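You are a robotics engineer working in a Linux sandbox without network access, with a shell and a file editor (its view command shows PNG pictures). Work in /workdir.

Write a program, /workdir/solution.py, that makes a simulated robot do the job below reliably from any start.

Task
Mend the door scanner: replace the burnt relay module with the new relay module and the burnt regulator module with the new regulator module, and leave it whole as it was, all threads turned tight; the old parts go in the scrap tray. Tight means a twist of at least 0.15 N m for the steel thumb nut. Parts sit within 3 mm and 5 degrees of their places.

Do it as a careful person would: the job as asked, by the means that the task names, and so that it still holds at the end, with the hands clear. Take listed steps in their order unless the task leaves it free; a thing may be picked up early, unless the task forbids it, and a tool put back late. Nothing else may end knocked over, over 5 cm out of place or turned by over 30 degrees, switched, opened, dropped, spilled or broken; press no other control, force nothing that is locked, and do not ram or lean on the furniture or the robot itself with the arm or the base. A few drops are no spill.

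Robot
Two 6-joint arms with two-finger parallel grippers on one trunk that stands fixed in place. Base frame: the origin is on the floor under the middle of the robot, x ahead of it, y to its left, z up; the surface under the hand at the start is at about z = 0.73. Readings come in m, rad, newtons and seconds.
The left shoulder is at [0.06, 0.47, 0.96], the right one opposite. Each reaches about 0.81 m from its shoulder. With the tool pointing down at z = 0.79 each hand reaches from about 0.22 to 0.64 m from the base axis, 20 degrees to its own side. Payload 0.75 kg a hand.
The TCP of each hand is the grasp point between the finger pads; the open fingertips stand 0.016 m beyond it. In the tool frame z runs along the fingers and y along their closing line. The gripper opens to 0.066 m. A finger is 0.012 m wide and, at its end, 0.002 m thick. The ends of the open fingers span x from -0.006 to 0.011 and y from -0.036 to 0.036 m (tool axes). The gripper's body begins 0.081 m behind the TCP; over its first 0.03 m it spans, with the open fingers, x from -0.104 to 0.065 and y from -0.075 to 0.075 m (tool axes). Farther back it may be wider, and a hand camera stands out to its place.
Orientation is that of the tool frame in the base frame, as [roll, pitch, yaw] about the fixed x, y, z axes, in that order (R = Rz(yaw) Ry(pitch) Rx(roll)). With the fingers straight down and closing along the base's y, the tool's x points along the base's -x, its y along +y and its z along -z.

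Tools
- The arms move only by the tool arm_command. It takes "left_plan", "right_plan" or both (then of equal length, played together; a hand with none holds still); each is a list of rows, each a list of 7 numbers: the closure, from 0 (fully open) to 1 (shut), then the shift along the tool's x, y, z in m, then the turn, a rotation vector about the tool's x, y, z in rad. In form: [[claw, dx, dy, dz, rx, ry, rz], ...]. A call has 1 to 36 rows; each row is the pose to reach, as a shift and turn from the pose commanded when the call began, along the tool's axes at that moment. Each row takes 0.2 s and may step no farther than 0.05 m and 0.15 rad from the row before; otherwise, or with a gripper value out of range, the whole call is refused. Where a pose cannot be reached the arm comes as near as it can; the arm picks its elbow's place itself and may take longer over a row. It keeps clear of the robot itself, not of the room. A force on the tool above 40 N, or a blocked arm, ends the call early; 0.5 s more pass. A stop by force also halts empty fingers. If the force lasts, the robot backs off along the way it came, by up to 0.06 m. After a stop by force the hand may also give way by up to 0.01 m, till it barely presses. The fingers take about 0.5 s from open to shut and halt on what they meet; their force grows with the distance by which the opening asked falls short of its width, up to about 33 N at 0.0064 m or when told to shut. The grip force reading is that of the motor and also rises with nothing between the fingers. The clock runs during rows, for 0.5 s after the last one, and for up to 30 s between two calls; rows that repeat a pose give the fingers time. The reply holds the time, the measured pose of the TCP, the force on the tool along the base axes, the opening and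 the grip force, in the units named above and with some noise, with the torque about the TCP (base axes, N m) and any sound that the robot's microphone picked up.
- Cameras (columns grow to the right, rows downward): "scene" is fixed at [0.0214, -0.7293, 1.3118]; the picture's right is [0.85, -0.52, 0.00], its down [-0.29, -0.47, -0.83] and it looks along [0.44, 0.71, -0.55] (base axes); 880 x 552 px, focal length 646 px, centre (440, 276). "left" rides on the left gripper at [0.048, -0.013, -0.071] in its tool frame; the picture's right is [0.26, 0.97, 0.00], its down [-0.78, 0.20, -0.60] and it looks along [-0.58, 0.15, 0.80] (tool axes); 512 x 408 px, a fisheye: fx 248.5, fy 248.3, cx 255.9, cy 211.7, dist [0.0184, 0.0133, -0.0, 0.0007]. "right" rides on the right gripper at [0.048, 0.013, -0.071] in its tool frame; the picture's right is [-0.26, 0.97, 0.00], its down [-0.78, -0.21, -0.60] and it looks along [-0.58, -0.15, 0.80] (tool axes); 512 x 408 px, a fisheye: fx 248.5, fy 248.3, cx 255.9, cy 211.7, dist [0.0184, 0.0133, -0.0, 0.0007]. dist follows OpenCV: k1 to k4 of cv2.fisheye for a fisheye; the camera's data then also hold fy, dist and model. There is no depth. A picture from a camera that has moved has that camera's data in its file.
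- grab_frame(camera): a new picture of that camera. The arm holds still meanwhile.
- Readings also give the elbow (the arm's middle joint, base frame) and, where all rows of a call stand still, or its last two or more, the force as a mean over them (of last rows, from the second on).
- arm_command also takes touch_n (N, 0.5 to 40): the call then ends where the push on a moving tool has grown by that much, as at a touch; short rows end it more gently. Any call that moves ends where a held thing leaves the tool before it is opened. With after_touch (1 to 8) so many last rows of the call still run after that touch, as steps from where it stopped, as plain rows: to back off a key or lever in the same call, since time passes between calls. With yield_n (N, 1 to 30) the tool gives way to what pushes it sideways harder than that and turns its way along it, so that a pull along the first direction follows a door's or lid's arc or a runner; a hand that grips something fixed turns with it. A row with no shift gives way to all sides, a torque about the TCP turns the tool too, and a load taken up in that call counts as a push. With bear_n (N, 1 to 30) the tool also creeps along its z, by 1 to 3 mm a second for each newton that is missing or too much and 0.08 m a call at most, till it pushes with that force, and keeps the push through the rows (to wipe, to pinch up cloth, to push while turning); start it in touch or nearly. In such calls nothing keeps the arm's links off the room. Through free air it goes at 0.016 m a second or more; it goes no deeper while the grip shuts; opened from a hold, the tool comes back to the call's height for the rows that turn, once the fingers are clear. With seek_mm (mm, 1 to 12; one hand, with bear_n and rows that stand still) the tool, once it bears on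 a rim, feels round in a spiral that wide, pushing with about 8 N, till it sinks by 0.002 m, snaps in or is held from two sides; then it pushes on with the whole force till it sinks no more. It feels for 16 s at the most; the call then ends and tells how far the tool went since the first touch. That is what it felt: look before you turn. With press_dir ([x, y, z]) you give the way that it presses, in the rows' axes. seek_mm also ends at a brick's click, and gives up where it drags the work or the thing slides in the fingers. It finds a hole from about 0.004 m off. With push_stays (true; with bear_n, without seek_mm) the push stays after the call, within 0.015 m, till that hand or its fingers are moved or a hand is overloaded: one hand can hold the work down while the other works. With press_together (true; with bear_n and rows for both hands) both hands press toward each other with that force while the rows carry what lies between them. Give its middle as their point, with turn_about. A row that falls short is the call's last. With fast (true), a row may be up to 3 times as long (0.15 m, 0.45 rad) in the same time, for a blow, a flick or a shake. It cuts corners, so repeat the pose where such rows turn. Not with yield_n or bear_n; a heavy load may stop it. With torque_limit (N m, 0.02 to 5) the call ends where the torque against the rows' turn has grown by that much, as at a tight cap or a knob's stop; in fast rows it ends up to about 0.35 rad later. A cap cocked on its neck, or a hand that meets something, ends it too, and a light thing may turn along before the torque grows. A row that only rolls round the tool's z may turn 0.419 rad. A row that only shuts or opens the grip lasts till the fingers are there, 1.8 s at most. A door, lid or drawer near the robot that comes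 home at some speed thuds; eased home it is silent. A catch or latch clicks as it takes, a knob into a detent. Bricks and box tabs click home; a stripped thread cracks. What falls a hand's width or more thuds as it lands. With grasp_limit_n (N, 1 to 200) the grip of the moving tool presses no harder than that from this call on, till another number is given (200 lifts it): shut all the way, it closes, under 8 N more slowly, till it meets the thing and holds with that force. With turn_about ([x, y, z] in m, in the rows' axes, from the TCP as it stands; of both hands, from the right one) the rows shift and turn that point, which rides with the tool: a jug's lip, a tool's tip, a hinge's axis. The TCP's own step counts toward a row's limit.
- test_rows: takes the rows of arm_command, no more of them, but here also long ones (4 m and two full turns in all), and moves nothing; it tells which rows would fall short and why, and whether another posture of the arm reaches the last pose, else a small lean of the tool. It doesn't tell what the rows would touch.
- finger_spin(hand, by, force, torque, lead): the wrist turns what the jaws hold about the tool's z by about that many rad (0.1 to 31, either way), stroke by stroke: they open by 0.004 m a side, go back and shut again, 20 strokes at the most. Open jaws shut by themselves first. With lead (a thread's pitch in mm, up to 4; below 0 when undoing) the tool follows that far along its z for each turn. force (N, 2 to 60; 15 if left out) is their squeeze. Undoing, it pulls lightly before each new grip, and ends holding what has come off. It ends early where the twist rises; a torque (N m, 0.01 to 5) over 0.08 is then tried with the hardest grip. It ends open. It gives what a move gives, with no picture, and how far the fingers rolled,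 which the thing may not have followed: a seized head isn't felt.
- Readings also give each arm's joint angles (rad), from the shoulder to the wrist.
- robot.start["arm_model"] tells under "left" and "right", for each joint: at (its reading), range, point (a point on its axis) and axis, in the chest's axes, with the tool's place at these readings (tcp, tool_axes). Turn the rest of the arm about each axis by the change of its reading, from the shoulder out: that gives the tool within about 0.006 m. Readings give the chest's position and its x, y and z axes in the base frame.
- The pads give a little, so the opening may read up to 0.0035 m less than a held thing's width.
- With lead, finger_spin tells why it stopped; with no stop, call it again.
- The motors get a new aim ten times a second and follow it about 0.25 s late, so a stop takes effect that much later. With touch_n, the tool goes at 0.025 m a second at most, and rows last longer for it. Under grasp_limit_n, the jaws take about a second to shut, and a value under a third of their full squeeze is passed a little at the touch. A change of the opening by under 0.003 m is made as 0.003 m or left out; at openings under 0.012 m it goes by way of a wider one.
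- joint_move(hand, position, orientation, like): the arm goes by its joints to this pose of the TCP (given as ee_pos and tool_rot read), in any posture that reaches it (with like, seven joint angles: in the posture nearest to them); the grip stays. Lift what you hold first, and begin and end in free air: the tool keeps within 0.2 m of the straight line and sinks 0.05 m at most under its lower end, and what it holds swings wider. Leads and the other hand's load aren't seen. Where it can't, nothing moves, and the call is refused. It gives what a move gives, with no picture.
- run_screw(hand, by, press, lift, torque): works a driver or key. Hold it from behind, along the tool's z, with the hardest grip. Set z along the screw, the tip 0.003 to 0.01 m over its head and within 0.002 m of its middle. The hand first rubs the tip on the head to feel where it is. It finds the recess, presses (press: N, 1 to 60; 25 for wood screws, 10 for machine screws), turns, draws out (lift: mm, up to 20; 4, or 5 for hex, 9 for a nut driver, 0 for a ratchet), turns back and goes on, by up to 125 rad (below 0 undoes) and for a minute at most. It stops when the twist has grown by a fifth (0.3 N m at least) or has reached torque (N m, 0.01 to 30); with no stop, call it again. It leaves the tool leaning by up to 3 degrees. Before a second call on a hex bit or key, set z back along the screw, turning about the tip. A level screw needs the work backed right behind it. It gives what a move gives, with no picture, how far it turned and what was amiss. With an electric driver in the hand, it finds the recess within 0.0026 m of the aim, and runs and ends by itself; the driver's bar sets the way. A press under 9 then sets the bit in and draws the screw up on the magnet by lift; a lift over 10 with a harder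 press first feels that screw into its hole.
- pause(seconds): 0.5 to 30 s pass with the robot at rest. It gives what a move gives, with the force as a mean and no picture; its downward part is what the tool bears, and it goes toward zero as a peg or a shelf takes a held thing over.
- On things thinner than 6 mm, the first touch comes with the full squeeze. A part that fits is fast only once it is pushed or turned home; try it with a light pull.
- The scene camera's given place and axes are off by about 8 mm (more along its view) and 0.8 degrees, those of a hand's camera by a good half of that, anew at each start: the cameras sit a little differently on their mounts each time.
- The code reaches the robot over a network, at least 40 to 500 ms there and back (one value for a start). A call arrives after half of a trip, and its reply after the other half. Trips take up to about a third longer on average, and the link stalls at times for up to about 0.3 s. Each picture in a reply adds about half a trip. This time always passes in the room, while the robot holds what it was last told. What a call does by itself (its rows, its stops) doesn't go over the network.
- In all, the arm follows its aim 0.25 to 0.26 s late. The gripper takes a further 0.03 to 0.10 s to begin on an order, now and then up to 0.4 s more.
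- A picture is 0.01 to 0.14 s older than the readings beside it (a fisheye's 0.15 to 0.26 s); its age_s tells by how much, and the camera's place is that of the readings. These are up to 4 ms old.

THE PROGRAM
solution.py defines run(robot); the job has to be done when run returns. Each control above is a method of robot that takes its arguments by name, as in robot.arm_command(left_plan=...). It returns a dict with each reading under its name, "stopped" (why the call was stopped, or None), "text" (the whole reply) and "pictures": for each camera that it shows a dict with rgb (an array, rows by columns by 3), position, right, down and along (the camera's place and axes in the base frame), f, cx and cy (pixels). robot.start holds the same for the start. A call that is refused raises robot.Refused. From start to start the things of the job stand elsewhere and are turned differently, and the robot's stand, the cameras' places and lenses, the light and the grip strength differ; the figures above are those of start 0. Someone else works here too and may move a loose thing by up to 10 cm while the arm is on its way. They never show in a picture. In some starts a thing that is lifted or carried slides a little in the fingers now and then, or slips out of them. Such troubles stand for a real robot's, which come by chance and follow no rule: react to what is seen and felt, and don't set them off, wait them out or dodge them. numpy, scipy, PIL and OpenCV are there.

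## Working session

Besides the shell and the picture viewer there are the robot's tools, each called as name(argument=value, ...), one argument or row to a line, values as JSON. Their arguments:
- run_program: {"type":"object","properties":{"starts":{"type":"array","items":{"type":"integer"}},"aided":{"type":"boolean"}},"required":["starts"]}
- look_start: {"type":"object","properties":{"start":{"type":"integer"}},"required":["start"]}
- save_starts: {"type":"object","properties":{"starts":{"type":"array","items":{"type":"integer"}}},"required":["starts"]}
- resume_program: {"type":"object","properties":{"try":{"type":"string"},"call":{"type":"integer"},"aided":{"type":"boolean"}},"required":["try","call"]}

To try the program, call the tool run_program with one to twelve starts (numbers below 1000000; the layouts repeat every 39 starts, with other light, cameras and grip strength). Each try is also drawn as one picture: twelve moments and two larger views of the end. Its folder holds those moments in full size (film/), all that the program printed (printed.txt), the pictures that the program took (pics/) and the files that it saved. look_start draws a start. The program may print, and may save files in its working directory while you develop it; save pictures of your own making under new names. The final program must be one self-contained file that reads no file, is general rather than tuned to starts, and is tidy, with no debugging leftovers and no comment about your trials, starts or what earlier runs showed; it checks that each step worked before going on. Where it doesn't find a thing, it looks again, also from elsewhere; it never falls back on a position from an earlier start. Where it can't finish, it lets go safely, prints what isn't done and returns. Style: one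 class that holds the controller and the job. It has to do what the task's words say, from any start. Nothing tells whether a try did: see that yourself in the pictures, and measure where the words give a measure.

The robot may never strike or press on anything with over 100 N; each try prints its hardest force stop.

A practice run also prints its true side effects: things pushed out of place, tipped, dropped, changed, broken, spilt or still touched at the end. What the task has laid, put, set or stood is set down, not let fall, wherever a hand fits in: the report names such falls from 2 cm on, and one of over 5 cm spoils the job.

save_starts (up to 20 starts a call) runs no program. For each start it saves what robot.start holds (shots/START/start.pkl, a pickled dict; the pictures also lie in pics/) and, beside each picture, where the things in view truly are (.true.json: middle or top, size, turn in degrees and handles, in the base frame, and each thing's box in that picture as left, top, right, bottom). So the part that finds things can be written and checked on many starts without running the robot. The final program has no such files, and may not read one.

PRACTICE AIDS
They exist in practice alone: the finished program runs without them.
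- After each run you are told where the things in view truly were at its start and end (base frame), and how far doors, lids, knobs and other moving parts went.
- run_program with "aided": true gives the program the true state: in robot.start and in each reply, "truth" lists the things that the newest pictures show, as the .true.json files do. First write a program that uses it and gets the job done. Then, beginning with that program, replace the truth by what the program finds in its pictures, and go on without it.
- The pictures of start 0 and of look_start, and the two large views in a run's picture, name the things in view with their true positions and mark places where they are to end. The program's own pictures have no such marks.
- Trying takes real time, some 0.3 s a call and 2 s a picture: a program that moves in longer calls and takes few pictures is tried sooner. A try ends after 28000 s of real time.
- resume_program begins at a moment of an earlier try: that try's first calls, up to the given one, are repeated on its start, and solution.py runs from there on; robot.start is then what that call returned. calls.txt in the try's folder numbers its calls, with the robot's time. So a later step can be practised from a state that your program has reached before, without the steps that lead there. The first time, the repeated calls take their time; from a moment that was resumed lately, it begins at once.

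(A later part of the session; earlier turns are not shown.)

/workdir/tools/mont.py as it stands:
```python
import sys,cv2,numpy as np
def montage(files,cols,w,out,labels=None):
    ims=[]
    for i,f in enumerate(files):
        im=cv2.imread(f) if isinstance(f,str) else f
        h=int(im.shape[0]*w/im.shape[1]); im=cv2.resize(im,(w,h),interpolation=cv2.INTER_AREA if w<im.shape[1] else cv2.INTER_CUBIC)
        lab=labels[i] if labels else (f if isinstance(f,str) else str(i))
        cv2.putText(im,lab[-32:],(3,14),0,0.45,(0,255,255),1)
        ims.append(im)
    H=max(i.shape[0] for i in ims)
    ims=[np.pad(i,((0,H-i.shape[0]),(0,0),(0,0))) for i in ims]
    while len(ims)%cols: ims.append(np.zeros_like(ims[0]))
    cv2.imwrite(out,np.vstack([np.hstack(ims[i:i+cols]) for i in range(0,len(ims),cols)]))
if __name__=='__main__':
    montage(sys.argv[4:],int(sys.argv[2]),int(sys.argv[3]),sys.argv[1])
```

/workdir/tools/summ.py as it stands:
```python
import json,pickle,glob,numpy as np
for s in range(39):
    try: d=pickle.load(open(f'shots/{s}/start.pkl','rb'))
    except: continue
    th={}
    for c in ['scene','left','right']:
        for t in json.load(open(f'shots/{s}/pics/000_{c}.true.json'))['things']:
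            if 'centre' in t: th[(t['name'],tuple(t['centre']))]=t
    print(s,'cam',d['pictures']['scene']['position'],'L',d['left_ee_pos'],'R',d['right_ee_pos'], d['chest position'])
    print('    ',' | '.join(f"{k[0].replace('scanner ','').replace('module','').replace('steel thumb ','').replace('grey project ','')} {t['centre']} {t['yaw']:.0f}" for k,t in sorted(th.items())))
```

```bash
cd /workdir; ls runs/016_start2 runs/016_start2/film; cat tools/dev.py; python3 tools/summ.py; cat shots/0/pics/000_scene.true.json | head -60
```

```text
runs/016_start2:
calls.txt
film
film.png
log.pkl
pics
printed.txt
snaps.pkl
solution.py
state.pkl

runs/016_start2/film:
00_387s.png
01_408s.png
02_431s.png
03_454s.png
04_479s.png
05_506s.png
06_545s.png
07_559s.png
08_588s.png
09_598s.png
10_630s.png
11_647s.png
import numpy as np, pickle, time
from scipy.spatial.transform import Rotation as Rot
np.set_printoptions(precision=4,suppress=True,linewidth=160)
def rpy(a): return Rot.from_euler('xyz',a).as_matrix()
def rv(v): return Rot.from_rotvec(v).as_matrix()
def lg(R): return Rot.from_matrix(R).as_rotvec()
DOWN=np.diag([-1.,1,-1])
def Rz(a): return rv([0,0,a])
class Rec:
    """Wraps the robot and logs each call."""
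    def __init__(s,robot):
        s._r=robot; s.start=robot.start; s.Refused=robot.Refused; s.log=[('start',{},s._strip(robot.start))]; s.n=0; s.snap=None; s.snaps={}
    def _strip(s,r):
        d=dict(r); d['pictures']={c:dict(p) for c,p in r.get('pictures',{}).items()}; return d
    def __getattr__(s,name):
        f=getattr(s._r,name)
        def g(**k):
            if s.snap and name=='grab_frame': s.snaps[s.n+1]=s.snap()
            r=f(**k); s.n+=1; s.log.append((name,k,s._strip(r))); return r
        return g
    def save(s): pickle.dump(s.log,open('log.pkl','wb')); pickle.dump(s.snaps,open('snaps.pkl','wb'))
class Arm:
    def __init__(s,robot,hand):
        s.r=robot; s.h=hand; s.take(robot.start); s.cp=s.p.copy(); s.cR=s.R.copy(); s.g=0 if s.w>0.064 else 1
    def take(s,r):
        s.last=r; h=s.h
        s.p=np.array(r[h+'_ee_pos']); s.R=rpy(r[h+'_tool_rot']); s.w=r[h+'_width']; s.F=np.array(r[h+'_wrist_force']); s.q=np.array(r[h+'_joint angles']); s.T=np.array(r[h+'_wrist_torque'])
        return r
    def row(s,p,R,g): return [float(g),*map(float,s.cR.T@(p-s.cp)),*map(float,lg(s.cR.T@R))]
    def path(s,poses,g=None,**k):
        if g is not None: s.g=g
        r=s.r.arm_command(**{s.h+'_plan':[s.row(p,R,s.g) for p,R in poses]},**k); s.take(r)
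        s.cp,s.cR=np.array(poses[-1][0],float),poses[-1][1]
        if r['stopped']: print('STOP',r['stopped']); s.cp,s.cR=s.p.copy(),s.R.copy()
        return r
    def go(s,p,R=None,g=None,step=0.03,rstep=0.14,hold=0,**k):
        R=s.cR if R is None else R; p=np.array(p,float); w=lg(s.cR.T@R)
        n=int(max(1,np.ceil(np.linalg.norm(p-s.cp)/step),np.ceil(np.linalg.norm(w)/rstep)))
        return s.path([(s.cp+(p-s.cp)*t,s.cR@rv(w*t)) for t in list(np.arange(1,n+1)/n)+[1]*hold],g,**k)
    def pic(s): return s.r.grab_frame(camera=s.h)
    def show(s,tag=''):
        print(tag,'p',s.p,'err mm',np.round((s.p-s.cp)*1e3,1),'deg',np.round(np.degrees(lg(s.R@s.cR.T)),2),'F',s.F,'T',s.T,'w',s.w)
0 cam [ 0.0214 -0.7293  1.3118] L [0.2801, 0.0715, 1.0681] R [0.3913, -0.3173, 1.0351] [-0.0001, 0.0001, 0.96]
     board [0.406, -0.065, 0.735] -90 | leaflet [0.681, -0.052, 0.863] -92 | new regulator  [0.328, 0.154, 0.753] -42 | new relay  [0.446, 0.095, 0.753] -51 | back plate [0.418, -0.065, 0.776] -90 | cover [0.418, -0.065, 0.774] -90 | scrap tray [0.329, -0.365, 0.755] -90 | nut [0.419, -0.131, 0.808] -90 | nut [0.419, 0.001, 0.808] -90
1 cam [0.0131 0.6984 1.6206] L [0.2744, 0.0903, 1.0712] R [0.3293, -0.2579, 1.0783] [0.0, -0.0001, 0.9601]
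     board [0.456, -0.065, 0.735] -90 | new regulator  [0.474, 0.167, 0.753] -123 | new relay  [0.325, 0.13, 0.753] 20 | back plate [0.469, -0.065, 0.776] -90 | cover [0.469, -0.065, 0.774] -90 | scrap tray [0.379, -0.365, 0.755] -90 | nut [0.468, 0.001, 0.808] -90 | nut [0.469, -0.131, 0.808] -90
2 cam [ 0.0282 -0.4707  1.6045] L [0.3517, 0.0148, 0.9992] R [0.4695, -0.3332, 0.9966] [0.0, -0.0, 0.96]
     board [0.406, -0.115, 0.735] -90 | leaflet [0.682, -0.102, 0.863] -91 | new regulator  [0.341, 0.181, 0.753] 126 | new relay  [0.392, 0.037, 0.753] 49 | back plate [0.418, -0.115, 0.776] -90 | cover [0.418, -0.115, 0.774] -90 | scrap tray [0.329, -0.415, 0.755] -90 | nut [0.418, -0.181, 0.808] -90 | nut [0.418, -0.049, 0.808] -90
3 cam [-0.0759 -0.9705  1.5196] L [0.3257, 0.1362, 1.0062] R [0.3274, -0.131, 1.0261] [0.0002, 0.0001, 0.96]
     board [0.406, -0.015, 0.735] -90 | leaflet [0.676, -0.015, 0.863] -90 | new regulator  [0.27, 0.307, 0.753] -100 | new relay  [0.419, 0.154, 0.753] 164 | back plate [0.418, -0.015, 0.776] -90 | cover [0.418, -0.015, 0.774] -90 | scrap tray [0.329, -0.315, 0.755] -90 | nut [0.418, -0.081, 0.808] -90 | nut [0.418, 0.051, 0.808] -90
4 cam [ 0.2728 -0.4234  1.5877] L [0.3138, 0.1629, 1.0603] R [0.276, -0.0847, 1.0709] [-0.0001, -0.0001, 0.9601]
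     board [0.506, 0.085, 0.735] -90 | new regulator  [0.384, 0.42, 0.753] -19 | new relay  [0.358, 0.172, 0.753] -166 | back plate [0.518, 0.085, 0.776] -90 | cover [0.518, 0.085, 0.774] -90 | scrap tray [0.429, -0.215, 0.755] -90 | nut [0.518, 0.019, 0.808] -90 | nut [0.518, 0.151, 0.808] -90
5 cam [ 0.093  -0.0872  1.6746] L [0.3685, 0.1951, 1.0152] R [0.3258, -0.134, 1.0258] [0.0002, 0.0001, 0.9599]
     board [0.406, 0.035, 0.735] -90 | leaflet [0.676, 0.035, 0.863] -90 | new regulator  [0.442, 0.264, 0.753] -52 | new relay  [0.348, 0.215, 0.753] -127 | back plate [0.418, 0.035, 0.776] -90 | cover [0.418, 0.035, 0.774] -90 | scrap tray [0.329, -0.265, 0.755] -90 | nut [0.419, -0.031, 0.808] -90 | nut [0.419, 0.101, 0.808] -90
6 cam [0.1196 0.8506 1.6017] L [0.3187, 0.1527, 1.051] R [0.3928, -0.1373, 0.9606] [-0.0002, 0.0002, 0.96]
     board [0.456, 0.035, 0.735] -90 | leaflet [0.734, -0.038, 0.863] -90 | new regulator  [0.31, 0.238, 0.753] -49 | new relay  [0.466, 0.191, 0.753] 155 | back plate [0.468, 0.035, 0.776] -90 | cover [0.468, 0.035, 0.774] -90 | scrap tray [0.379, -0.265, 0.755] -90 | nut [0.468, 0.101, 0.808] -90 | nut [0.469, -0.031, 0.808] -90
7 cam [-0.1822 -0.9748  1.5003] L [0.3489, 0.0475, 0.9965] R [0.3686, -0.3053, 1.0032] [0.0001, -0.0, 0.96]
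     board [0.456, -0.115, 0.735] -90 | leaflet [0.736, -0.117, 0.863] -90 | new regulator  [0.384, 0.198, 0.753] 136 | new relay  [0.432, 0.072, 0.753] -132 | back plate [0.469, -0.115, 0.776] -90 | cover [0.469, -0.115, 0.774] -90 | scrap tray [0.379, -0.415, 0.755] -90 | nut [0.469, -0.181, 0.808] -90 | nut [0.469, -0.049, 0.808] -90
8 cam [ 0.1174 -0.1158  1.6963] L [0.3583, 0.215, 1.0639] R [0.27, -0.1017, 1.0595] [0.0, 0.0002, 0.9599]
     board [0.456, 0.035, 0.735] -90 | new regulator  [0.363, 0.35, 0.753] 128 | new relay  [0.401, 0.176, 0.753] -148 | back plate [0.468, 0.035, 0.776] -90 | cover [0.468, 0.035, 0.774] -90 | scrap tray [0.379, -0.265, 0.755] -90 | nut [0.468, -0.031, 0.808] -90 | nut [0.468, 0.101, 0.808] -90
9 cam [0.0586 0.6311 1.3798] L [0.3113, 0.1684, 1.0682] R [0.3304, -0.1225, 0.9931] [0.0001, 0.0001, 0.9601]
     board [0.456, 0.035, 0.735] -90 | new regulator  [0.328, 0.349, 0.753] -108 | new relay  [0.361, 0.226, 0.753] -101 | back plate [0.468, 0.035, 0.776] -90 | cover [0.468, 0.035, 0.774] -90 | scrap tray [0.379, -0.265, 0.755] -90 | nut [0.468, -0.031, 0.808] -90 | nut [0.468, 0.101, 0.808] -90
10 cam [-0.1139  0.8504  1.5271] L [0.3292, 0.1271, 1.0411] R [0.3232, -0.1418, 1.0531] [-0.0, 0.0001, 0.9598]
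     board [0.456, 0.035, 0.735] -90 | new regulator  [0.332, 0.304, 0.753] 107 | new relay  [0.311, 0.102, 0.753] 43 | back plate [0.468, 0.035, 0.776] -90 | cover [0.468, 0.035, 0.774] -90 | scrap tray [0.379, -0.265, 0.755] -90 | nut [0.468, -0.031, 0.808] -90 | nut [0.468, 0.101, 0.808] -90
11 cam [0.1867 0.7773 1.0734] L [0.3345, 0.1121, 0.9887] R [0.3304, -0.1229, 1.0065] [0.0001, 0.0002, 0.96]
     board [0.406, -0.015, 0.735] -90 | leaflet [0.68, -0.093, 0.863] -90 | new regulator  [0.375, 0.315, 0.753] -175 | new relay  [0.418, 0.171, 0.753] 101 | back plate [0.418, -0.015, 0.776] -90 | cover [0.418, -0.015, 0.774] -90 | scrap tray [0.329, -0.315, 0.755] -90 | nut [0.419, -0.081, 0.808] -90 | nut [0.419, 0.051, 0.808] -90
12 cam [ 0.1178 -0.0893  1.6919] L [0.3403, 0.0925, 1.0294] R [0.3795, -0.2584, 0.987] [-0.0001, 0.0, 0.96]
     board [0.406, -0.065, 0.735] -90 | leaflet [0.683, -0.066, 0.863] -90 | new regulator  [0.362, 0.181, 0.753] -107 | new relay  [0.264, 0.11, 0.753] -97 | back plate [0.418, -0.065, 0.776] -90 | cover [0.418, -0.065, 0.774] -90 | scrap tray [0.329, -0.365, 0.755] -90 | nut [0.418, -0.131, 0.808] -90 | nut [0.418, 0.001, 0.808] -90
13 cam [ 0.075  -0.7319  1.776 ] L [0.3871, 0.1538, 0.9618] R [0.3344, -0.1114, 1.0401] [0.0001, -0.0, 0.9601]
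     board [0.456, 0.035, 0.735] -90 | leaflet [0.733, 0.048, 0.863] -88 | new regulator  [0.375, 0.337, 0.753] 112 | new relay  [0.302, 0.186, 0.753] 91 | back plate [0.468, 0.035, 0.776] -90 | cover [0.468, 0.035, 0.774] -90 | scrap tray [0.379, -0.265, 0.755] -90 | nut [0.468, -0.031, 0.808] -90 | nut [0.468, 0.101, 0.808] -90
14 cam [0.2568 0.6892 1.367 ] L [0.3722, 0.1877, 1.0073] R [0.3244, -0.1382, 0.9901] [-0.0, -0.0003, 0.9601]
     board [0.456, 0.035, 0.735] -90 | leaflet [0.728, 0.042, 0.863] -90 | new regulator  [0.294, 0.31, 0.748] 170 | new relay  [0.306, 0.126, 0.753] 67 | back plate [0.468, 0.035, 0.776] -90 | cover [0.468, 0.035, 0.774] -90 | scrap tray [0.379, -0.265, 0.755] -90 | nut [0.468, -0.031, 0.808] -90 | nut [0.468, 0.101, 0.808] -90
15 cam [0.1223 0.5751 1.4037] L [0.2617, 0.1232, 1.0829] R [0.3923, -0.1405, 0.9615] [0.0001, 0.0001, 0.96]
     board [0.406, 0.035, 0.735] -90 | leaflet [0.686, 0.075, 0.863] -90 | new regulator  [0.29, 0.267, 0.753] 25 | new relay  [0.318, 0.171, 0.753] -76 | back plate [0.418, 0.035, 0.776] -90 | cover [0.418, 0.035, 0.774] -90 | scrap tray [0.329, -0.265, 0.755] -90 | nut [0.418, -0.031, 0.808] -90 | nut [0.418, 0.101, 0.808] -90
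16 cam [0.074  0.1996 2.048 ] L [0.3183, 0.152, 1.0239] R [0.3367, -0.1028, 0.9942] [0.0001, -0.0001, 0.9599]
     board [0.456, 0.035, 0.735] -90 | leaflet [0.726, 0.035, 0.863] -90 | new regulator  [0.381, 0.35, 0.753] -139 | new relay  [0.306, 0.194, 0.751] 166 | back plate [0.468, 0.035, 0.776] -90 | cover [0.468, 0.035, 0.774] -90 | scrap tray [0.379, -0.265, 0.755] -90 | nut [0.468, -0.031, 0.808] -90 | nut [0.468, 0.101, 0.808] -90
17 cam [0.0468 0.6747 1.2344] L [0.3644, 0.2029, 0.9994] R [0.332, -0.1186, 1.0304] [0.0002, -0.0003, 0.9601]
     board [0.456, 0.035, 0.735] -90 | leaflet [0.73, 0.06, 0.863] -90 | new regulator  [0.31, 0.309, 0.753] 107 | new relay  [0.463, 0.173, 0.753] -71 | back plate [0.468, 0.035, 0.776] -90 | cover [0.468, 0.035, 0.774] -90 | scrap tray [0.379, -0.265, 0.755] -90 | nut [0.468, -0.031, 0.808] -90 | nut [0.468, 0.101, 0.808] -90
18 cam [-0.0147  0.0254  1.9937] L [0.3718, 0.1904, 1.0299] R [0.3378, -0.098, 1.0183] [0.0001, 0.0, 0.96]
     board [0.456, 0.035, 0.735] -90 | leaflet [0.726, 0.035, 0.863] -90 | new regulator  [0.425, 0.275, 0.753] 81 | new relay  [0.278, 0.16, 0.743] 76 | back plate [0.468, 0.035, 0.776] -90 | cover [0.468, 0.035, 0.774] -90 | scrap tray [0.379, -0.265, 0.755] -90 | nut [0.469, -0.031, 0.808] -90 | nut [0.469, 0.101, 0.808] -90
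19 cam [0.1295 0.6227 1.3327] L [0.2592, 0.1292, 1.0902] R [0.3245, -0.1387, 1.05] [0.0, 0.0001, 0.96]
     board [0.456, 0.035, 0.735] -90 | new regulator  [0.408, 0.291, 0.753] -22 | new relay  [0.33, 0.134, 0.753] 102 | back plate [0.468, 0.035, 0.776] -90 | cover [0.468, 0.035, 0.774] -90 | scrap tray [0.379, -0.265, 0.755] -90 | nut [0.468, -0.031, 0.808] -90 | nut [0.468, 0.101, 0.808] -90
20 cam [-0.1224  0.3478  1.3791] L [0.3495, 0.0393, 1.0006] R [0.4518, -0.3156, 1.0139] [-0.0001, 0.0001, 0.9601]
     board [0.406, -0.115, 0.735] -90 | leaflet [0.684, -0.121, 0.863] -91 | new regulator  [0.34, 0.186, 0.753] 37 | new relay  [0.384, 0.044, 0.753] -52 | back plate [0.418, -0.115, 0.776] -90 | cover [0.418, -0.115, 0.774] -90 | scrap tray [0.329, -0.415, 0.755] -90 | nut [0.418, -0.181, 0.808] -90 | nut [0.418, -0.049, 0.808] -90
21 cam [-0.1556  0.4841  1.3609] L [0.3272, 0.1333, 1.0355] R [0.3294, -0.1252, 1.0342] [0.0, -0.0, 0.9601]
     board [0.406, -0.015, 0.735] -90 | leaflet [0.682, -0.022, 0.863] -90 | new regulator  [0.343, 0.327, 0.753] 137 | new relay  [0.35, 0.069, 0.753] -92 | back plate [0.418, -0.015, 0.776] -90 | cover [0.418, -0.015, 0.774] -90 | scrap tray [0.329, -0.315, 0.755] -90 | nut [0.418, -0.081, 0.808] -90 | nut [0.418, 0.051, 0.808] -90
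22 cam [ 0.2441 -0.1265  1.712 ] L [0.3747, 0.1836, 0.9903] R [0.3332, -0.1151, 1.0076] [0.0001, 0.0001, 0.9601]
     board [0.456, 0.035, 0.735] -90 | leaflet [0.726, 0.035, 0.863] -90 | new regulator  [0.431, 0.297, 0.753] -151 | new relay  [0.49, 0.224, 0.753] 87 | back plate [0.468, 0.035, 0.776] -90 | cover [0.468, 0.035, 0.774] -90 | scrap tray [0.379, -0.265, 0.755] -90 | nut [0.469, -0.031, 0.808] -90 | nut [0.469, 0.101, 0.808] -90
23 cam [ 0.2163 -0.7661  1.3548] L [0.3425, 0.0818, 1.0029] R [0.3569, -0.2165, 1.0146] [0.0002, -0.0, 0.96]
     board [0.456, -0.065, 0.735] -90 | leaflet [0.737, -0.065, 0.863] -90 | new regulator  [0.439, 0.139, 0.753] -171 | new relay  [0.554, 0.024, 0.753] -155 | back plate [0.468, -0.065, 0.776] -90 | cover [0.468, -0.065, 0.774] -90 | scrap tray [0.379, -0.365, 0.755] -90 | nut [0.469, -0.131, 0.808] -90 | nut [0.469, 0.001, 0.808] -90
24 cam [ 0.1903 -0.6307  1.4994] L [0.3306, 0.1246, 1.0323] R [0.3245, -0.1387, 1.0466] [0.0, 0.0003, 0.96]
     board [0.406, -0.015, 0.735] -90 | leaflet [0.681, -0.039, 0.863] -89 | new regulator  [0.268, 0.28, 0.753] 52 | new relay  [0.445, 0.158, 0.753] 125 | back plate [0.418, -0.015, 0.776] -90 | cover [0.418, -0.015, 0.774] -90 | scrap tray [0.329, -0.315, 0.755] -90 | nut [0.418, -0.081, 0.808] -90 | nut [0.418, 0.051, 0.808] -90
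25 cam [-0.0287  0.7859  1.6577] L [0.3197, 0.1507, 1.0521] R [0.3253, -0.1362, 0.9912] [-0.0001, -0.0002, 0.96]
     board [0.406, -0.015, 0.735] -90 | leaflet [0.676, -0.015, 0.863] -90 | new regulator  [0.393, 0.276, 0.753] 32 | new relay  [0.291, 0.178, 0.753] 41 | back plate [0.418, -0.015, 0.776] -90 | cover [0.418, -0.015, 0.774] -90 | scrap tray [0.329, -0.315, 0.755] -90 | nut [0.418, -0.081, 0.808] -90 | nut [0.418, 0.051, 0.808] -90
26 cam [ 0.2063 -0.4753  1.5231] L [0.3656, 0.2018, 0.9853] R [0.2855, -0.0403, 1.0549] [-0.0001, -0.0, 0.9598]
     board [0.456, 0.085, 0.735] -90 | leaflet [0.733, 0.07, 0.863] -90 | new regulator  [0.383, 0.383, 0.753] 73 | new relay  [0.299, 0.269, 0.753] 101 | back plate [0.468, 0.085, 0.776] -90 | cover [0.468, 0.085, 0.774] -90 | scrap tray [0.379, -0.215, 0.755] -90 | nut [0.468, 0.019, 0.808] -90 | nut [0.468, 0.151, 0.808] -90
27 cam [ 0.1657 -0.1762  1.7021] L [0.3637, 0.2054, 1.0531] R [0.32, -0.147, 1.0145] [0.0001, 0.0001, 0.96]
     board [0.456, 0.035, 0.735] -90 | new regulator  [0.368, 0.356, 0.753] 117 | new relay  [0.446, 0.225, 0.753] 28 | back plate [0.468, 0.035, 0.776] -90 | cover [0.468, 0.035, 0.774] -90 | scrap tray [0.379, -0.265, 0.755] -90 | nut [0.468, -0.031, 0.808] -90 | nut [0.468, 0.101, 0.808] -90
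28 cam [ 0.1609 -0.7953  1.3064] L [0.3482, 0.0498, 0.9605] R [0.3878, -0.2447, 1.0345] [0.0001, -0.0, 0.9599]
     board [0.406, -0.065, 0.735] -90 | leaflet [0.685, -0.081, 0.863] -91 | new regulator  [0.36, 0.156, 0.753] 105 | new relay  [0.342, 0.042, 0.753] 171 | back plate [0.418, -0.065, 0.776] -90 | cover [0.418, -0.065, 0.774] -90 | scrap tray [0.329, -0.365, 0.755] -90 | nut [0.418, -0.131, 0.808] -90 | nut [0.418, 0.001, 0.808] -90
29 cam [-0.0975  0.7082  1.7633] L [0.2665, 0.113, 1.0737] R [0.329, -0.1275, 1.0491] [-0.0, -0.0001, 0.9599]
     board [0.456, 0.035, 0.735] -90 | new regulator  [0.302, 0.348, 0.753] -114 | new relay  [0.494, 0.217, 0.753] 42 | back plate [0.468, 0.035, 0.776] -90 | cover [0.468, 0.035, 0.774] -90 | scrap tray [0.379, -0.265, 0.755] -90 | nut [0.468, 0.101, 0.808] -90 | nut [0.469, -0.031, 0.808] -90
30 cam [ 0.1267 -0.6957  1.3994] L [0.3405, 0.0918, 1.0009] R [0.3606, -0.21, 1.049] [0.0, 0.0002, 0.9598]
     board [0.456, -0.065, 0.735] -90 | new regulator  [0.432, 0.145, 0.753] -109 | new relay  [0.337, 0.125, 0.753] 65 | back plate [0.469, -0.065, 0.776] -90 | cover [0.469, -0.065, 0.774] -90 | scrap tray [0.379, -0.365, 0.755] -90 | nut [0.468, 0.001, 0.808] -90 | nut [0.469, -0.131, 0.808] -90
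31 cam [ 0.1568 -0.1026  1.6926] L [0.3511, 0.0227, 0.9598] R [0.3342, -0.2928, 1.0058] [0.0002, 0.0001, 0.9602]
     board [0.406, -0.115, 0.735] -90 | leaflet [0.676, -0.115, 0.863] -90 | new regulator  [0.408, 0.11, 0.753] -52 | new relay  [0.267, 0.012, 0.753] 111 | back plate [0.418, -0.115, 0.776] -90 | cover [0.418, -0.115, 0.774] -90 | scrap tray [0.329, -0.415, 0.755] -90 | nut [0.418, -0.181, 0.808] -90 | nut [0.418, -0.049, 0.808] -90
32 cam [0.1621 0.5807 1.3698] L [0.329, 0.1278, 1.0032] R [0.3294, -0.1254, 1.0471] [-0.0001, 0.0001, 0.9599]
     board [0.456, 0.035, 0.735] -90 | new regulator  [0.431, 0.261, 0.753] 154 | new relay  [0.303, 0.198, 0.753] -108 | back plate [0.468, 0.035, 0.776] -90 | cover [0.468, 0.035, 0.774] -90 | scrap tray [0.379, -0.265, 0.755] -90 | nut [0.468, -0.031, 0.808] -90 | nut [0.468, 0.101, 0.808] -90
33 cam [ 0.0531 -0.8476  1.7257] L [0.3404, 0.0912, 0.9876] R [0.2689, -0.105, 1.0684] [0.0002, -0.0001, 0.96]
     board [0.406, -0.015, 0.735] -90 | leaflet [0.678, -0.01, 0.863] -90 | new regulator  [0.398, 0.288, 0.753] 180 | new relay  [0.36, 0.161, 0.753] -160 | back plate [0.418, -0.015, 0.776] -90 | cover [0.418, -0.015, 0.774] -90 | scrap tray [0.329, -0.315, 0.755] -90 | nut [0.418, -0.081, 0.808] -90 | nut [0.418, 0.051, 0.808] -90
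34 cam [ 0.2068 -0.0619  1.7037] L [0.3101, 0.1703, 1.0642] R [0.3396, -0.0942, 1.0289] [-0.0002, 0.0001, 0.96]
     board [0.456, 0.035, 0.735] -90 | new regulator  [0.445, 0.284, 0.753] 143 | new relay  [0.332, 0.159, 0.753] -153 | back plate [0.468, 0.035, 0.776] -90 | cover [0.468, 0.035, 0.774] -90 | scrap tray [0.379, -0.265, 0.755] -90 | nut [0.468, -0.031, 0.808] -90 | nut [0.468, 0.101, 0.808] -90
35 cam [0.2633 0.6151 1.5175] L [0.3679, 0.1975, 1.0383] R [0.346, -0.0687, 1.0191] [0.0002, 0.0001, 0.96]
     board [0.506, 0.085, 0.735] -90 | new regulator  [0.379, 0.381, 0.753] 117 | new relay  [0.401, 0.283, 0.753] -73 | back plate [0.518, 0.085, 0.776] -90 | cover [0.518, 0.085, 0.774] -90 | scrap tray [0.429, -0.215, 0.755] -90 | nut [0.518, 0.019, 0.808] -90 | nut [0.518, 0.151, 0.808] -90
36 cam [ 0.0966 -0.7534  1.3445] L [0.2794, 0.0735, 1.0793] R [0.3498, -0.2277, 1.013] [-0.0001, 0.0, 0.9599]
     board [0.406, -0.065, 0.735] -90 | leaflet [0.681, -0.077, 0.863] -90 | new regulator  [0.376, 0.252, 0.753] 79 | new relay  [0.332, 0.018, 0.753] 13 | back plate [0.419, -0.065, 0.776] -90 | cover [0.419, -0.065, 0.774] -90 | scrap tray [0.329, -0.365, 0.755] -90 | nut [0.418, 0.001, 0.808] -90 | nut [0.419, -0.131, 0.808] -90
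37 cam [ 0.1609 -0.0139  1.7296] L [0.3374, 0.1024, 1.0266] R [0.322, -0.1445, 1.0188] [-0.0, 0.0, 0.9598]
     board [0.406, -0.015, 0.735] -90 | leaflet [0.683, -0.013, 0.863] -92 | new regulator  [0.297, 0.284, 0.753] 172 | new relay  [0.393, 0.115, 0.753] 166 | back plate [0.418, -0.015, 0.776] -90 | cover [0.418, -0.015, 0.774] -90 | scrap tray [0.329, -0.315, 0.755] -90 | nut [0.418, -0.081, 0.808] -90 | nut [0.418, 0.051, 0.808] -90
38 cam [-0.0089  0.6649  1.2269] L [0.3218, 0.1453, 1.0569] R [0.3664, -0.1995, 1.0419] [-0.0001, 0.0001, 0.96]
     board [0.406, -0.015, 0.735] -90 | leaflet [0.676, -0.015, 0.863] -90 | new regulator  [0.316, 0.314, 0.753] -92 | new relay  [0.35, 0.161, 0.753] -113 | back plate [0.419, -0.015, 0.776] -90 | cover [0.419, -0.015, 0.774] -90 | scrap tray [0.329, -0.315, 0.755] -90 | nut [0.418, 0.051, 0.808] -90 | nut [0.419, -0.081, 0.808] -90
{"time_s": 0.0, "things": [{"name": "scanner cover", "centre": [0.418, -0.065, 0.774], "size": [0.17, 0.058, 0.054], "yaw": -90.0, "tilt": 0, "foot_top_z": [0.747, 0.801], "box": [391, 252, 486, 352]}, {"name": "new relay module", "centre": [0.446, 0.095, 0.753], "size": [0.048, 0.026, 0.024], "yaw": -51.0, "tilt": 0, "foot_top_z": [0.741, 0.765], "box": [385, 247, 409, 262]}, {"name": "new regulator module", "centre": [0.328, 0.154, 0.753], "size": [0.042, 0.024, 0.024], "yaw": -42.0, "tilt": 0, "foot_top_z": [0.741, 0.765], "box": [307, 250, 336, 267]}, {"name": "steel thumb nut", "centre": [0.419, 0.001, 0.808], "size": [0.023, 0.022, 0.014], "yaw": -90.0, "tilt": 0, "foot_top_z": [0.801, 0.815], "box": [406, 251, 422, 265]}, {"name": "steel thumb nut", "centre": [0.419, -0.131, 0.808], "size": [0.023, 0.022, 0.014], "yaw": -90.0, "tilt": 0, "foot_top_z": [0.801, 0.815], "box": [452, 294, 470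, 310]}, {"name": "door scrap", "top": [0.329, -0.365, 0.745], "size": [0.144, 0.094], "yaw": -90.0}, {"name": "scrap tray", "centre": [0.329, -0.365, 0.755], "size": [0.15, 0.1, 0.028], "yaw": -90.0, "tilt": 0, "foot_top_z": [0.741, 0.769], "box": [435, 410, 587, 552]}, {"name": "scanner back plate", "centre": [0.418, -0.065, 0.776], "size": [0.196, 0.076, 0.071], "yaw": -90.0, "tilt": 0, "foot_top_z": [0.741, 0.812], "box": [384, 286, 494, 361]}, {"name": "grey project board", "centre": [0.406, -0.065, 0.735], "size": [0.8, 0.325, 0.011], "yaw": -90.0, "tilt": 0, "foot_top_z": [0.73, 0.741], "box": [266, 193, 726, 552]}, {"name": "leaflet", "centre": [0.681, -0.052, 0.863], "size": [0.42, 0.193, 0.265], "yaw": -92.0, "tilt": 0, "foot_top_z": [0.73, 0.995], "box": [454, 76, 731, 360]}]}
```

View /workdir/start0/pics/000_scene.png

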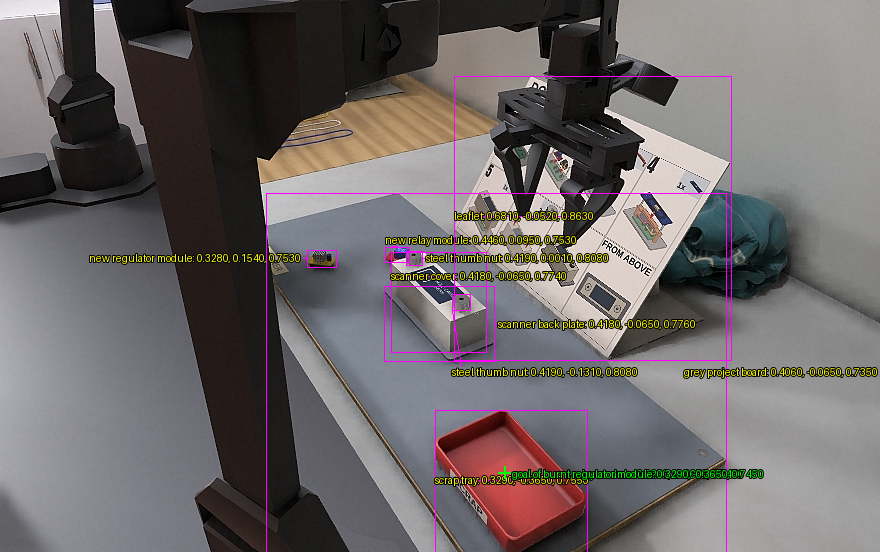

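```bash
cd /workdir; ls runs/016_start2/pics | tail -8; tail -12 runs/016_start2/calls.txt; cat runs/016_start2/printed.txt | tail -40; cd runs/016_start2/pics; python3 /workdir/tools/mont.py /workdir/view/m1.png 2 800 $(ls *.png | tail -4)
```

```text
501_right.json
501_right.png
505_right.json
505_right.png
509_right.json
509_right.png
513_right.json
513_right.png
447 633.6 s arm_command
448 635.0 s arm_command
449 635.1 s grab_frame
450 636.6 s arm_command
451 639.0 s arm_command
452 640.2 s arm_command
453 640.3 s grab_frame
454 641.5 s arm_command
455 643.9 s arm_command
456 645.3 s arm_command
457 645.4 s grab_frame
458 647.3 s arm_command
   settle 3 [ 0.3  0.6 -0.   0.3  0.1  1.1]
    time_s: 537.7 | ee_pos: [0.3969, -0.0621, 0.7631] | tool_rot: [-3.124, -0.584, -1.52] | wrist_force: [-5.1, 4.5, 0.8] | wrist_torque: [0.06, 0.14, -0.05] | width: 0.0562 | grip_force: 0.2 | joint angles: [0.911, 0.949, 0.0, 1.171, 0.571, 0.592, 2.128]
0 [-3.51  5.27  5.02] [ 0.1   0.18 -0.16] [403.3 -60.  761.9] [-2.6 18.3 -7.   1.8 -6.1 -0.4] [-0.09  1.9  -0.29 -0.02 -0.71 -0.  ]
1 [-4.9   7.61 10.2 ] [ 0.11  0.37 -0.22] [404.5 -62.  761.9] [-2.  26.  -3.8 -2.  -9.3 -6.9] [-0.04  4.65  0.68 -0.17 -0.8  -0.  ]
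2 [-3.14  3.35 11.85] [ 0.04  0.41 -0.13] [404.9 -66.7 761.6] [ -6.4  30.3   3.2  -5.8  -4.5 -16.7] [-0.56  6.61  2.73 -0.51 -0.05  0.  ]
3 [-2.75  2.07 14.74] [-0.02  0.53 -0.14] [405.  -71.  761.6] [ -9.8  35.3  10.9  -9.5  -5.  -26. ] [-0.79  8.75  4.2  -0.75  0.31  0.  ]
4 [-2.31  0.27 17.46] [-0.02  0.63 -0.13] [405.1 -74.9 761.3] [-13.1  42.1  12.2 -19.    0.8 -30.5] [-1.17 10.88  5.76 -1.    0.69  0.  ]
5 [-4.04  3.09 20.72] [-0.08  0.69 -0.13] [405.1 -79.1 761.5] [-17.1  47.   22.1 -14.1  -3.4 -40.7] [-1.18 12.4   5.96 -1.05  0.43  0.  ]
   truth [('ack plate', [0.404, -0.123, 0.776], -87.0, 0)]
place 0.6589421465713556 plate [ 404.5 -125.   741. ] yaw 3.4
   settle 4 [ 0.3  0.2  0.7 -2.  -0.9  0.1]
place 0.6179180133267472 plate [ 404.5 -125.   741. ] yaw 3.4
   settle 3 [-0.2  0.2  0.6  0.4  1.2  0.9]
    time_s: 558.6 | ee_pos: [0.4056, -0.1579, 0.7786] | tool_rot: [3.103, -0.408, 1.681] | wrist_force: [-1.3, -0.8, 0.3] | mean force: [-1.05, -1.07, 0.39] | wrist_torque: [-0.05, 0.09, 0.03] | width: 0.0137 | grip_force: 33.2 | joint angles: [0.59, 0.569, 0.0, 1.819, 0.62, 0.613, 1.571]
0 [ 2.57  2.16 -4.14] [-3.3   2.13 20.86] [ 408.5 -160.7  779.8] [ 6.7 -6.1  0.5 -1.7 11.9  7.9] [ 0.06 -1.3   0.31 -0.01  0.52  0.  ] None []
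1 [ 5.    4.03 -7.63] [-3.89  2.83 21.82] [ 407.9 -161.2  779.6] [  6.8 -16.2   2.1  -2.8  13.6   3.4] [ 0.17 -2.35  0.68 -0.02  1.02  0.  ] None ['heard: pop']
2 [ 5.2   4.48 -7.49] [-4.08  2.83 21.5 ] [ 407.9 -161.2  782.5] [  6.8 -19.5   3.8  -1.9  12.9   3.6] [ 0.07 -2.23  0.86 -0.06  1.08  0.  ] None []
3 [ 5.47  4.5  -8.06] [-3.77  3.38 21.56] [ 408.  -161.4  785.7] [  6.9 -22.    5.8   1.6  11.1  -0.9] [ 0.15 -2.47  0.79 -0.03  1.13  0.  ] None []
4 [ 3.99  2.76 -4.23] [-3.25  1.98 21.16] [ 405.7 -159.7  791.2] [  2.1 -18.2   4.4   1.    6.6   3.5] [ 0.3  -1.12  0.85 -0.03  0.83  0.  ] None []
5 [ 3.65  2.39 -3.76] [-3.72  2.26 20.91] [ 404.8 -160.1  794.7] [  1.8 -18.2   2.7   2.2   5.1   5.6] [ 0.32 -1.    0.76 -0.02  0.76  0.  ] None []
6 [ 3.09  1.81 -3.72] [-3.21  2.18 21.13] [ 404.5 -160.4  798.9] [  2.1 -17.1   1.1   2.2   4.6   2.6] [ 0.35 -1.12  0.45  0.04  0.63  0.  ] None []
7 [ 1.7   1.15 -4.03] [-3.45  2.42 21.13] [ 403.9 -160.6  801.2] [  1.9 -20.8   0.9   1.6   4.9   4.7] [ 0.14 -1.51 -0.23  0.1   0.34  0.  ] None []
8 [ 1.9   1.46 -3.81] [-3.29  2.17 21.14] [ 403.8 -160.7  805.1] [  2.3 -20.6  -0.2  -0.1   5.1   8. ] [ 0.1  -1.37 -0.05  0.06  0.39  0.  ] None []
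   truth [('ay module', [0.402, -0.095, 0.763], -88.0, 0), ('or module', [0.399, -0.152, 0.789], -87.0, 0), ('ack plate', [0.403, -0.123, 0.776], -88.0, 0)]
place 0.6005207086652683 plate [ 404.4 -124.9  741. ] yaw 2.9
   settle 4 [-0.7 -0.1 -0.5 -0.8 -2.2  1.4]
place 0.6059251914986435 plate [ 404.3 -124.9  741. ] yaw 3.0
   settle 6 [-1.2 -0.6 -1.   1.9  0.7  1.4]
    time_s: 598.0 | ee_pos: [0.4031, -0.1034, 0.7803] | tool_rot: [3.102, -0.408, 1.672] | wrist_force: [4.3, 2.9, 0.6] | mean force: [4.22, 3.43, 0.19] | wrist_torque: [-0.13, 0.27, 0.14] | width: 0.0144 | grip_force: 33.4 | joint angles: [0.696, 0.637, 0.0, 1.676, 0.548, 0.63, 1.759]
0 [ 8.46  7.4  -4.53] [-2.35  0.03 20.55] [ 405.3 -106.3  781.3] [  3.2 -15.   13.4   4.5  12.1  -0.1] [ 0.56 -0.24  3.1  -0.29  1.9   0.  ] None []
1 [ 9.11  9.39 -8.27] [-2.25  0.22 20.79] [ 405.2 -106.3  781.4] [  2.5 -23.3  13.2   1.4  19.5   4.4] [ 0.12 -1.78  2.77 -0.3   2.04  0.  ] None []
2 [ 9.64  9.62 -8.66] [-1.85  0.21 20.31] [ 405.3 -106.5  785.4] [  2.6 -23.2  13.4   4.   18.6   5.9] [ 0.23 -1.93  2.83 -0.28  2.16  0.  ] None ['heard: pop']
3 [ 7.94  7.8  -7.92] [-1.83  0.26 19.92] [ 402.6 -107.8  789.7] [  2.2 -20.3  10.3   7.6   7.1  -3.5] [ 0.24 -2.02  2.07 -0.18  1.78  0.  ] None []
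4 [ 4.5   3.86 -4.45] [-1.53  0.16 19.56] [ 401.6 -108.4  792.7] [  1.8 -20.4   6.5   6.7   8.5   0.8] [ 0.33 -1.2   1.04 -0.04  0.98  0.  ] None []
5 [ 4.68  4.16 -3.85] [-1.96  0.12 20.39] [ 401.6 -108.5  795.9] [  1.9 -21.7   5.6   5.5  10.5   0.7] [ 0.29 -0.87  1.31 -0.09  1.05  0.  ] None []
6 [ 3.49  3.04 -4.  ] [-2.    0.09 20.08] [ 400.6 -109.1  799.1] [  1.3 -21.9   3.4   7.8   9.1  -3.2] [ 0.24 -1.22  0.64 -0.01  0.75  0.  ] None []
7 [ 3.88  3.48 -3.98] [-1.77  0.18 19.94] [ 399.6 -108.   803.6] [ -1.7 -20.6   2.3   6.9  10.7  -3.9] [ 0.24 -1.14  0.85 -0.03  0.86  0.  ] None []
8 [ 4.24  3.92 -4.  ] [-2.02 -0.16 20.19] [ 399.4 -108.   809.2] [ -1.7 -16.   -0.3   5.9  10.7  -1.9] [ 0.23 -1.1   1.03 -0.06  0.95  0.  ] None []
   truth [('ay module', [0.396, -0.097, 0.791], -88.0, 0), ('or module', [0.322, -0.436, 0.757], -90.0, 0), ('ack plate', [0.403, -0.124, 0.776], -88.0, 0)]
calls 104
```

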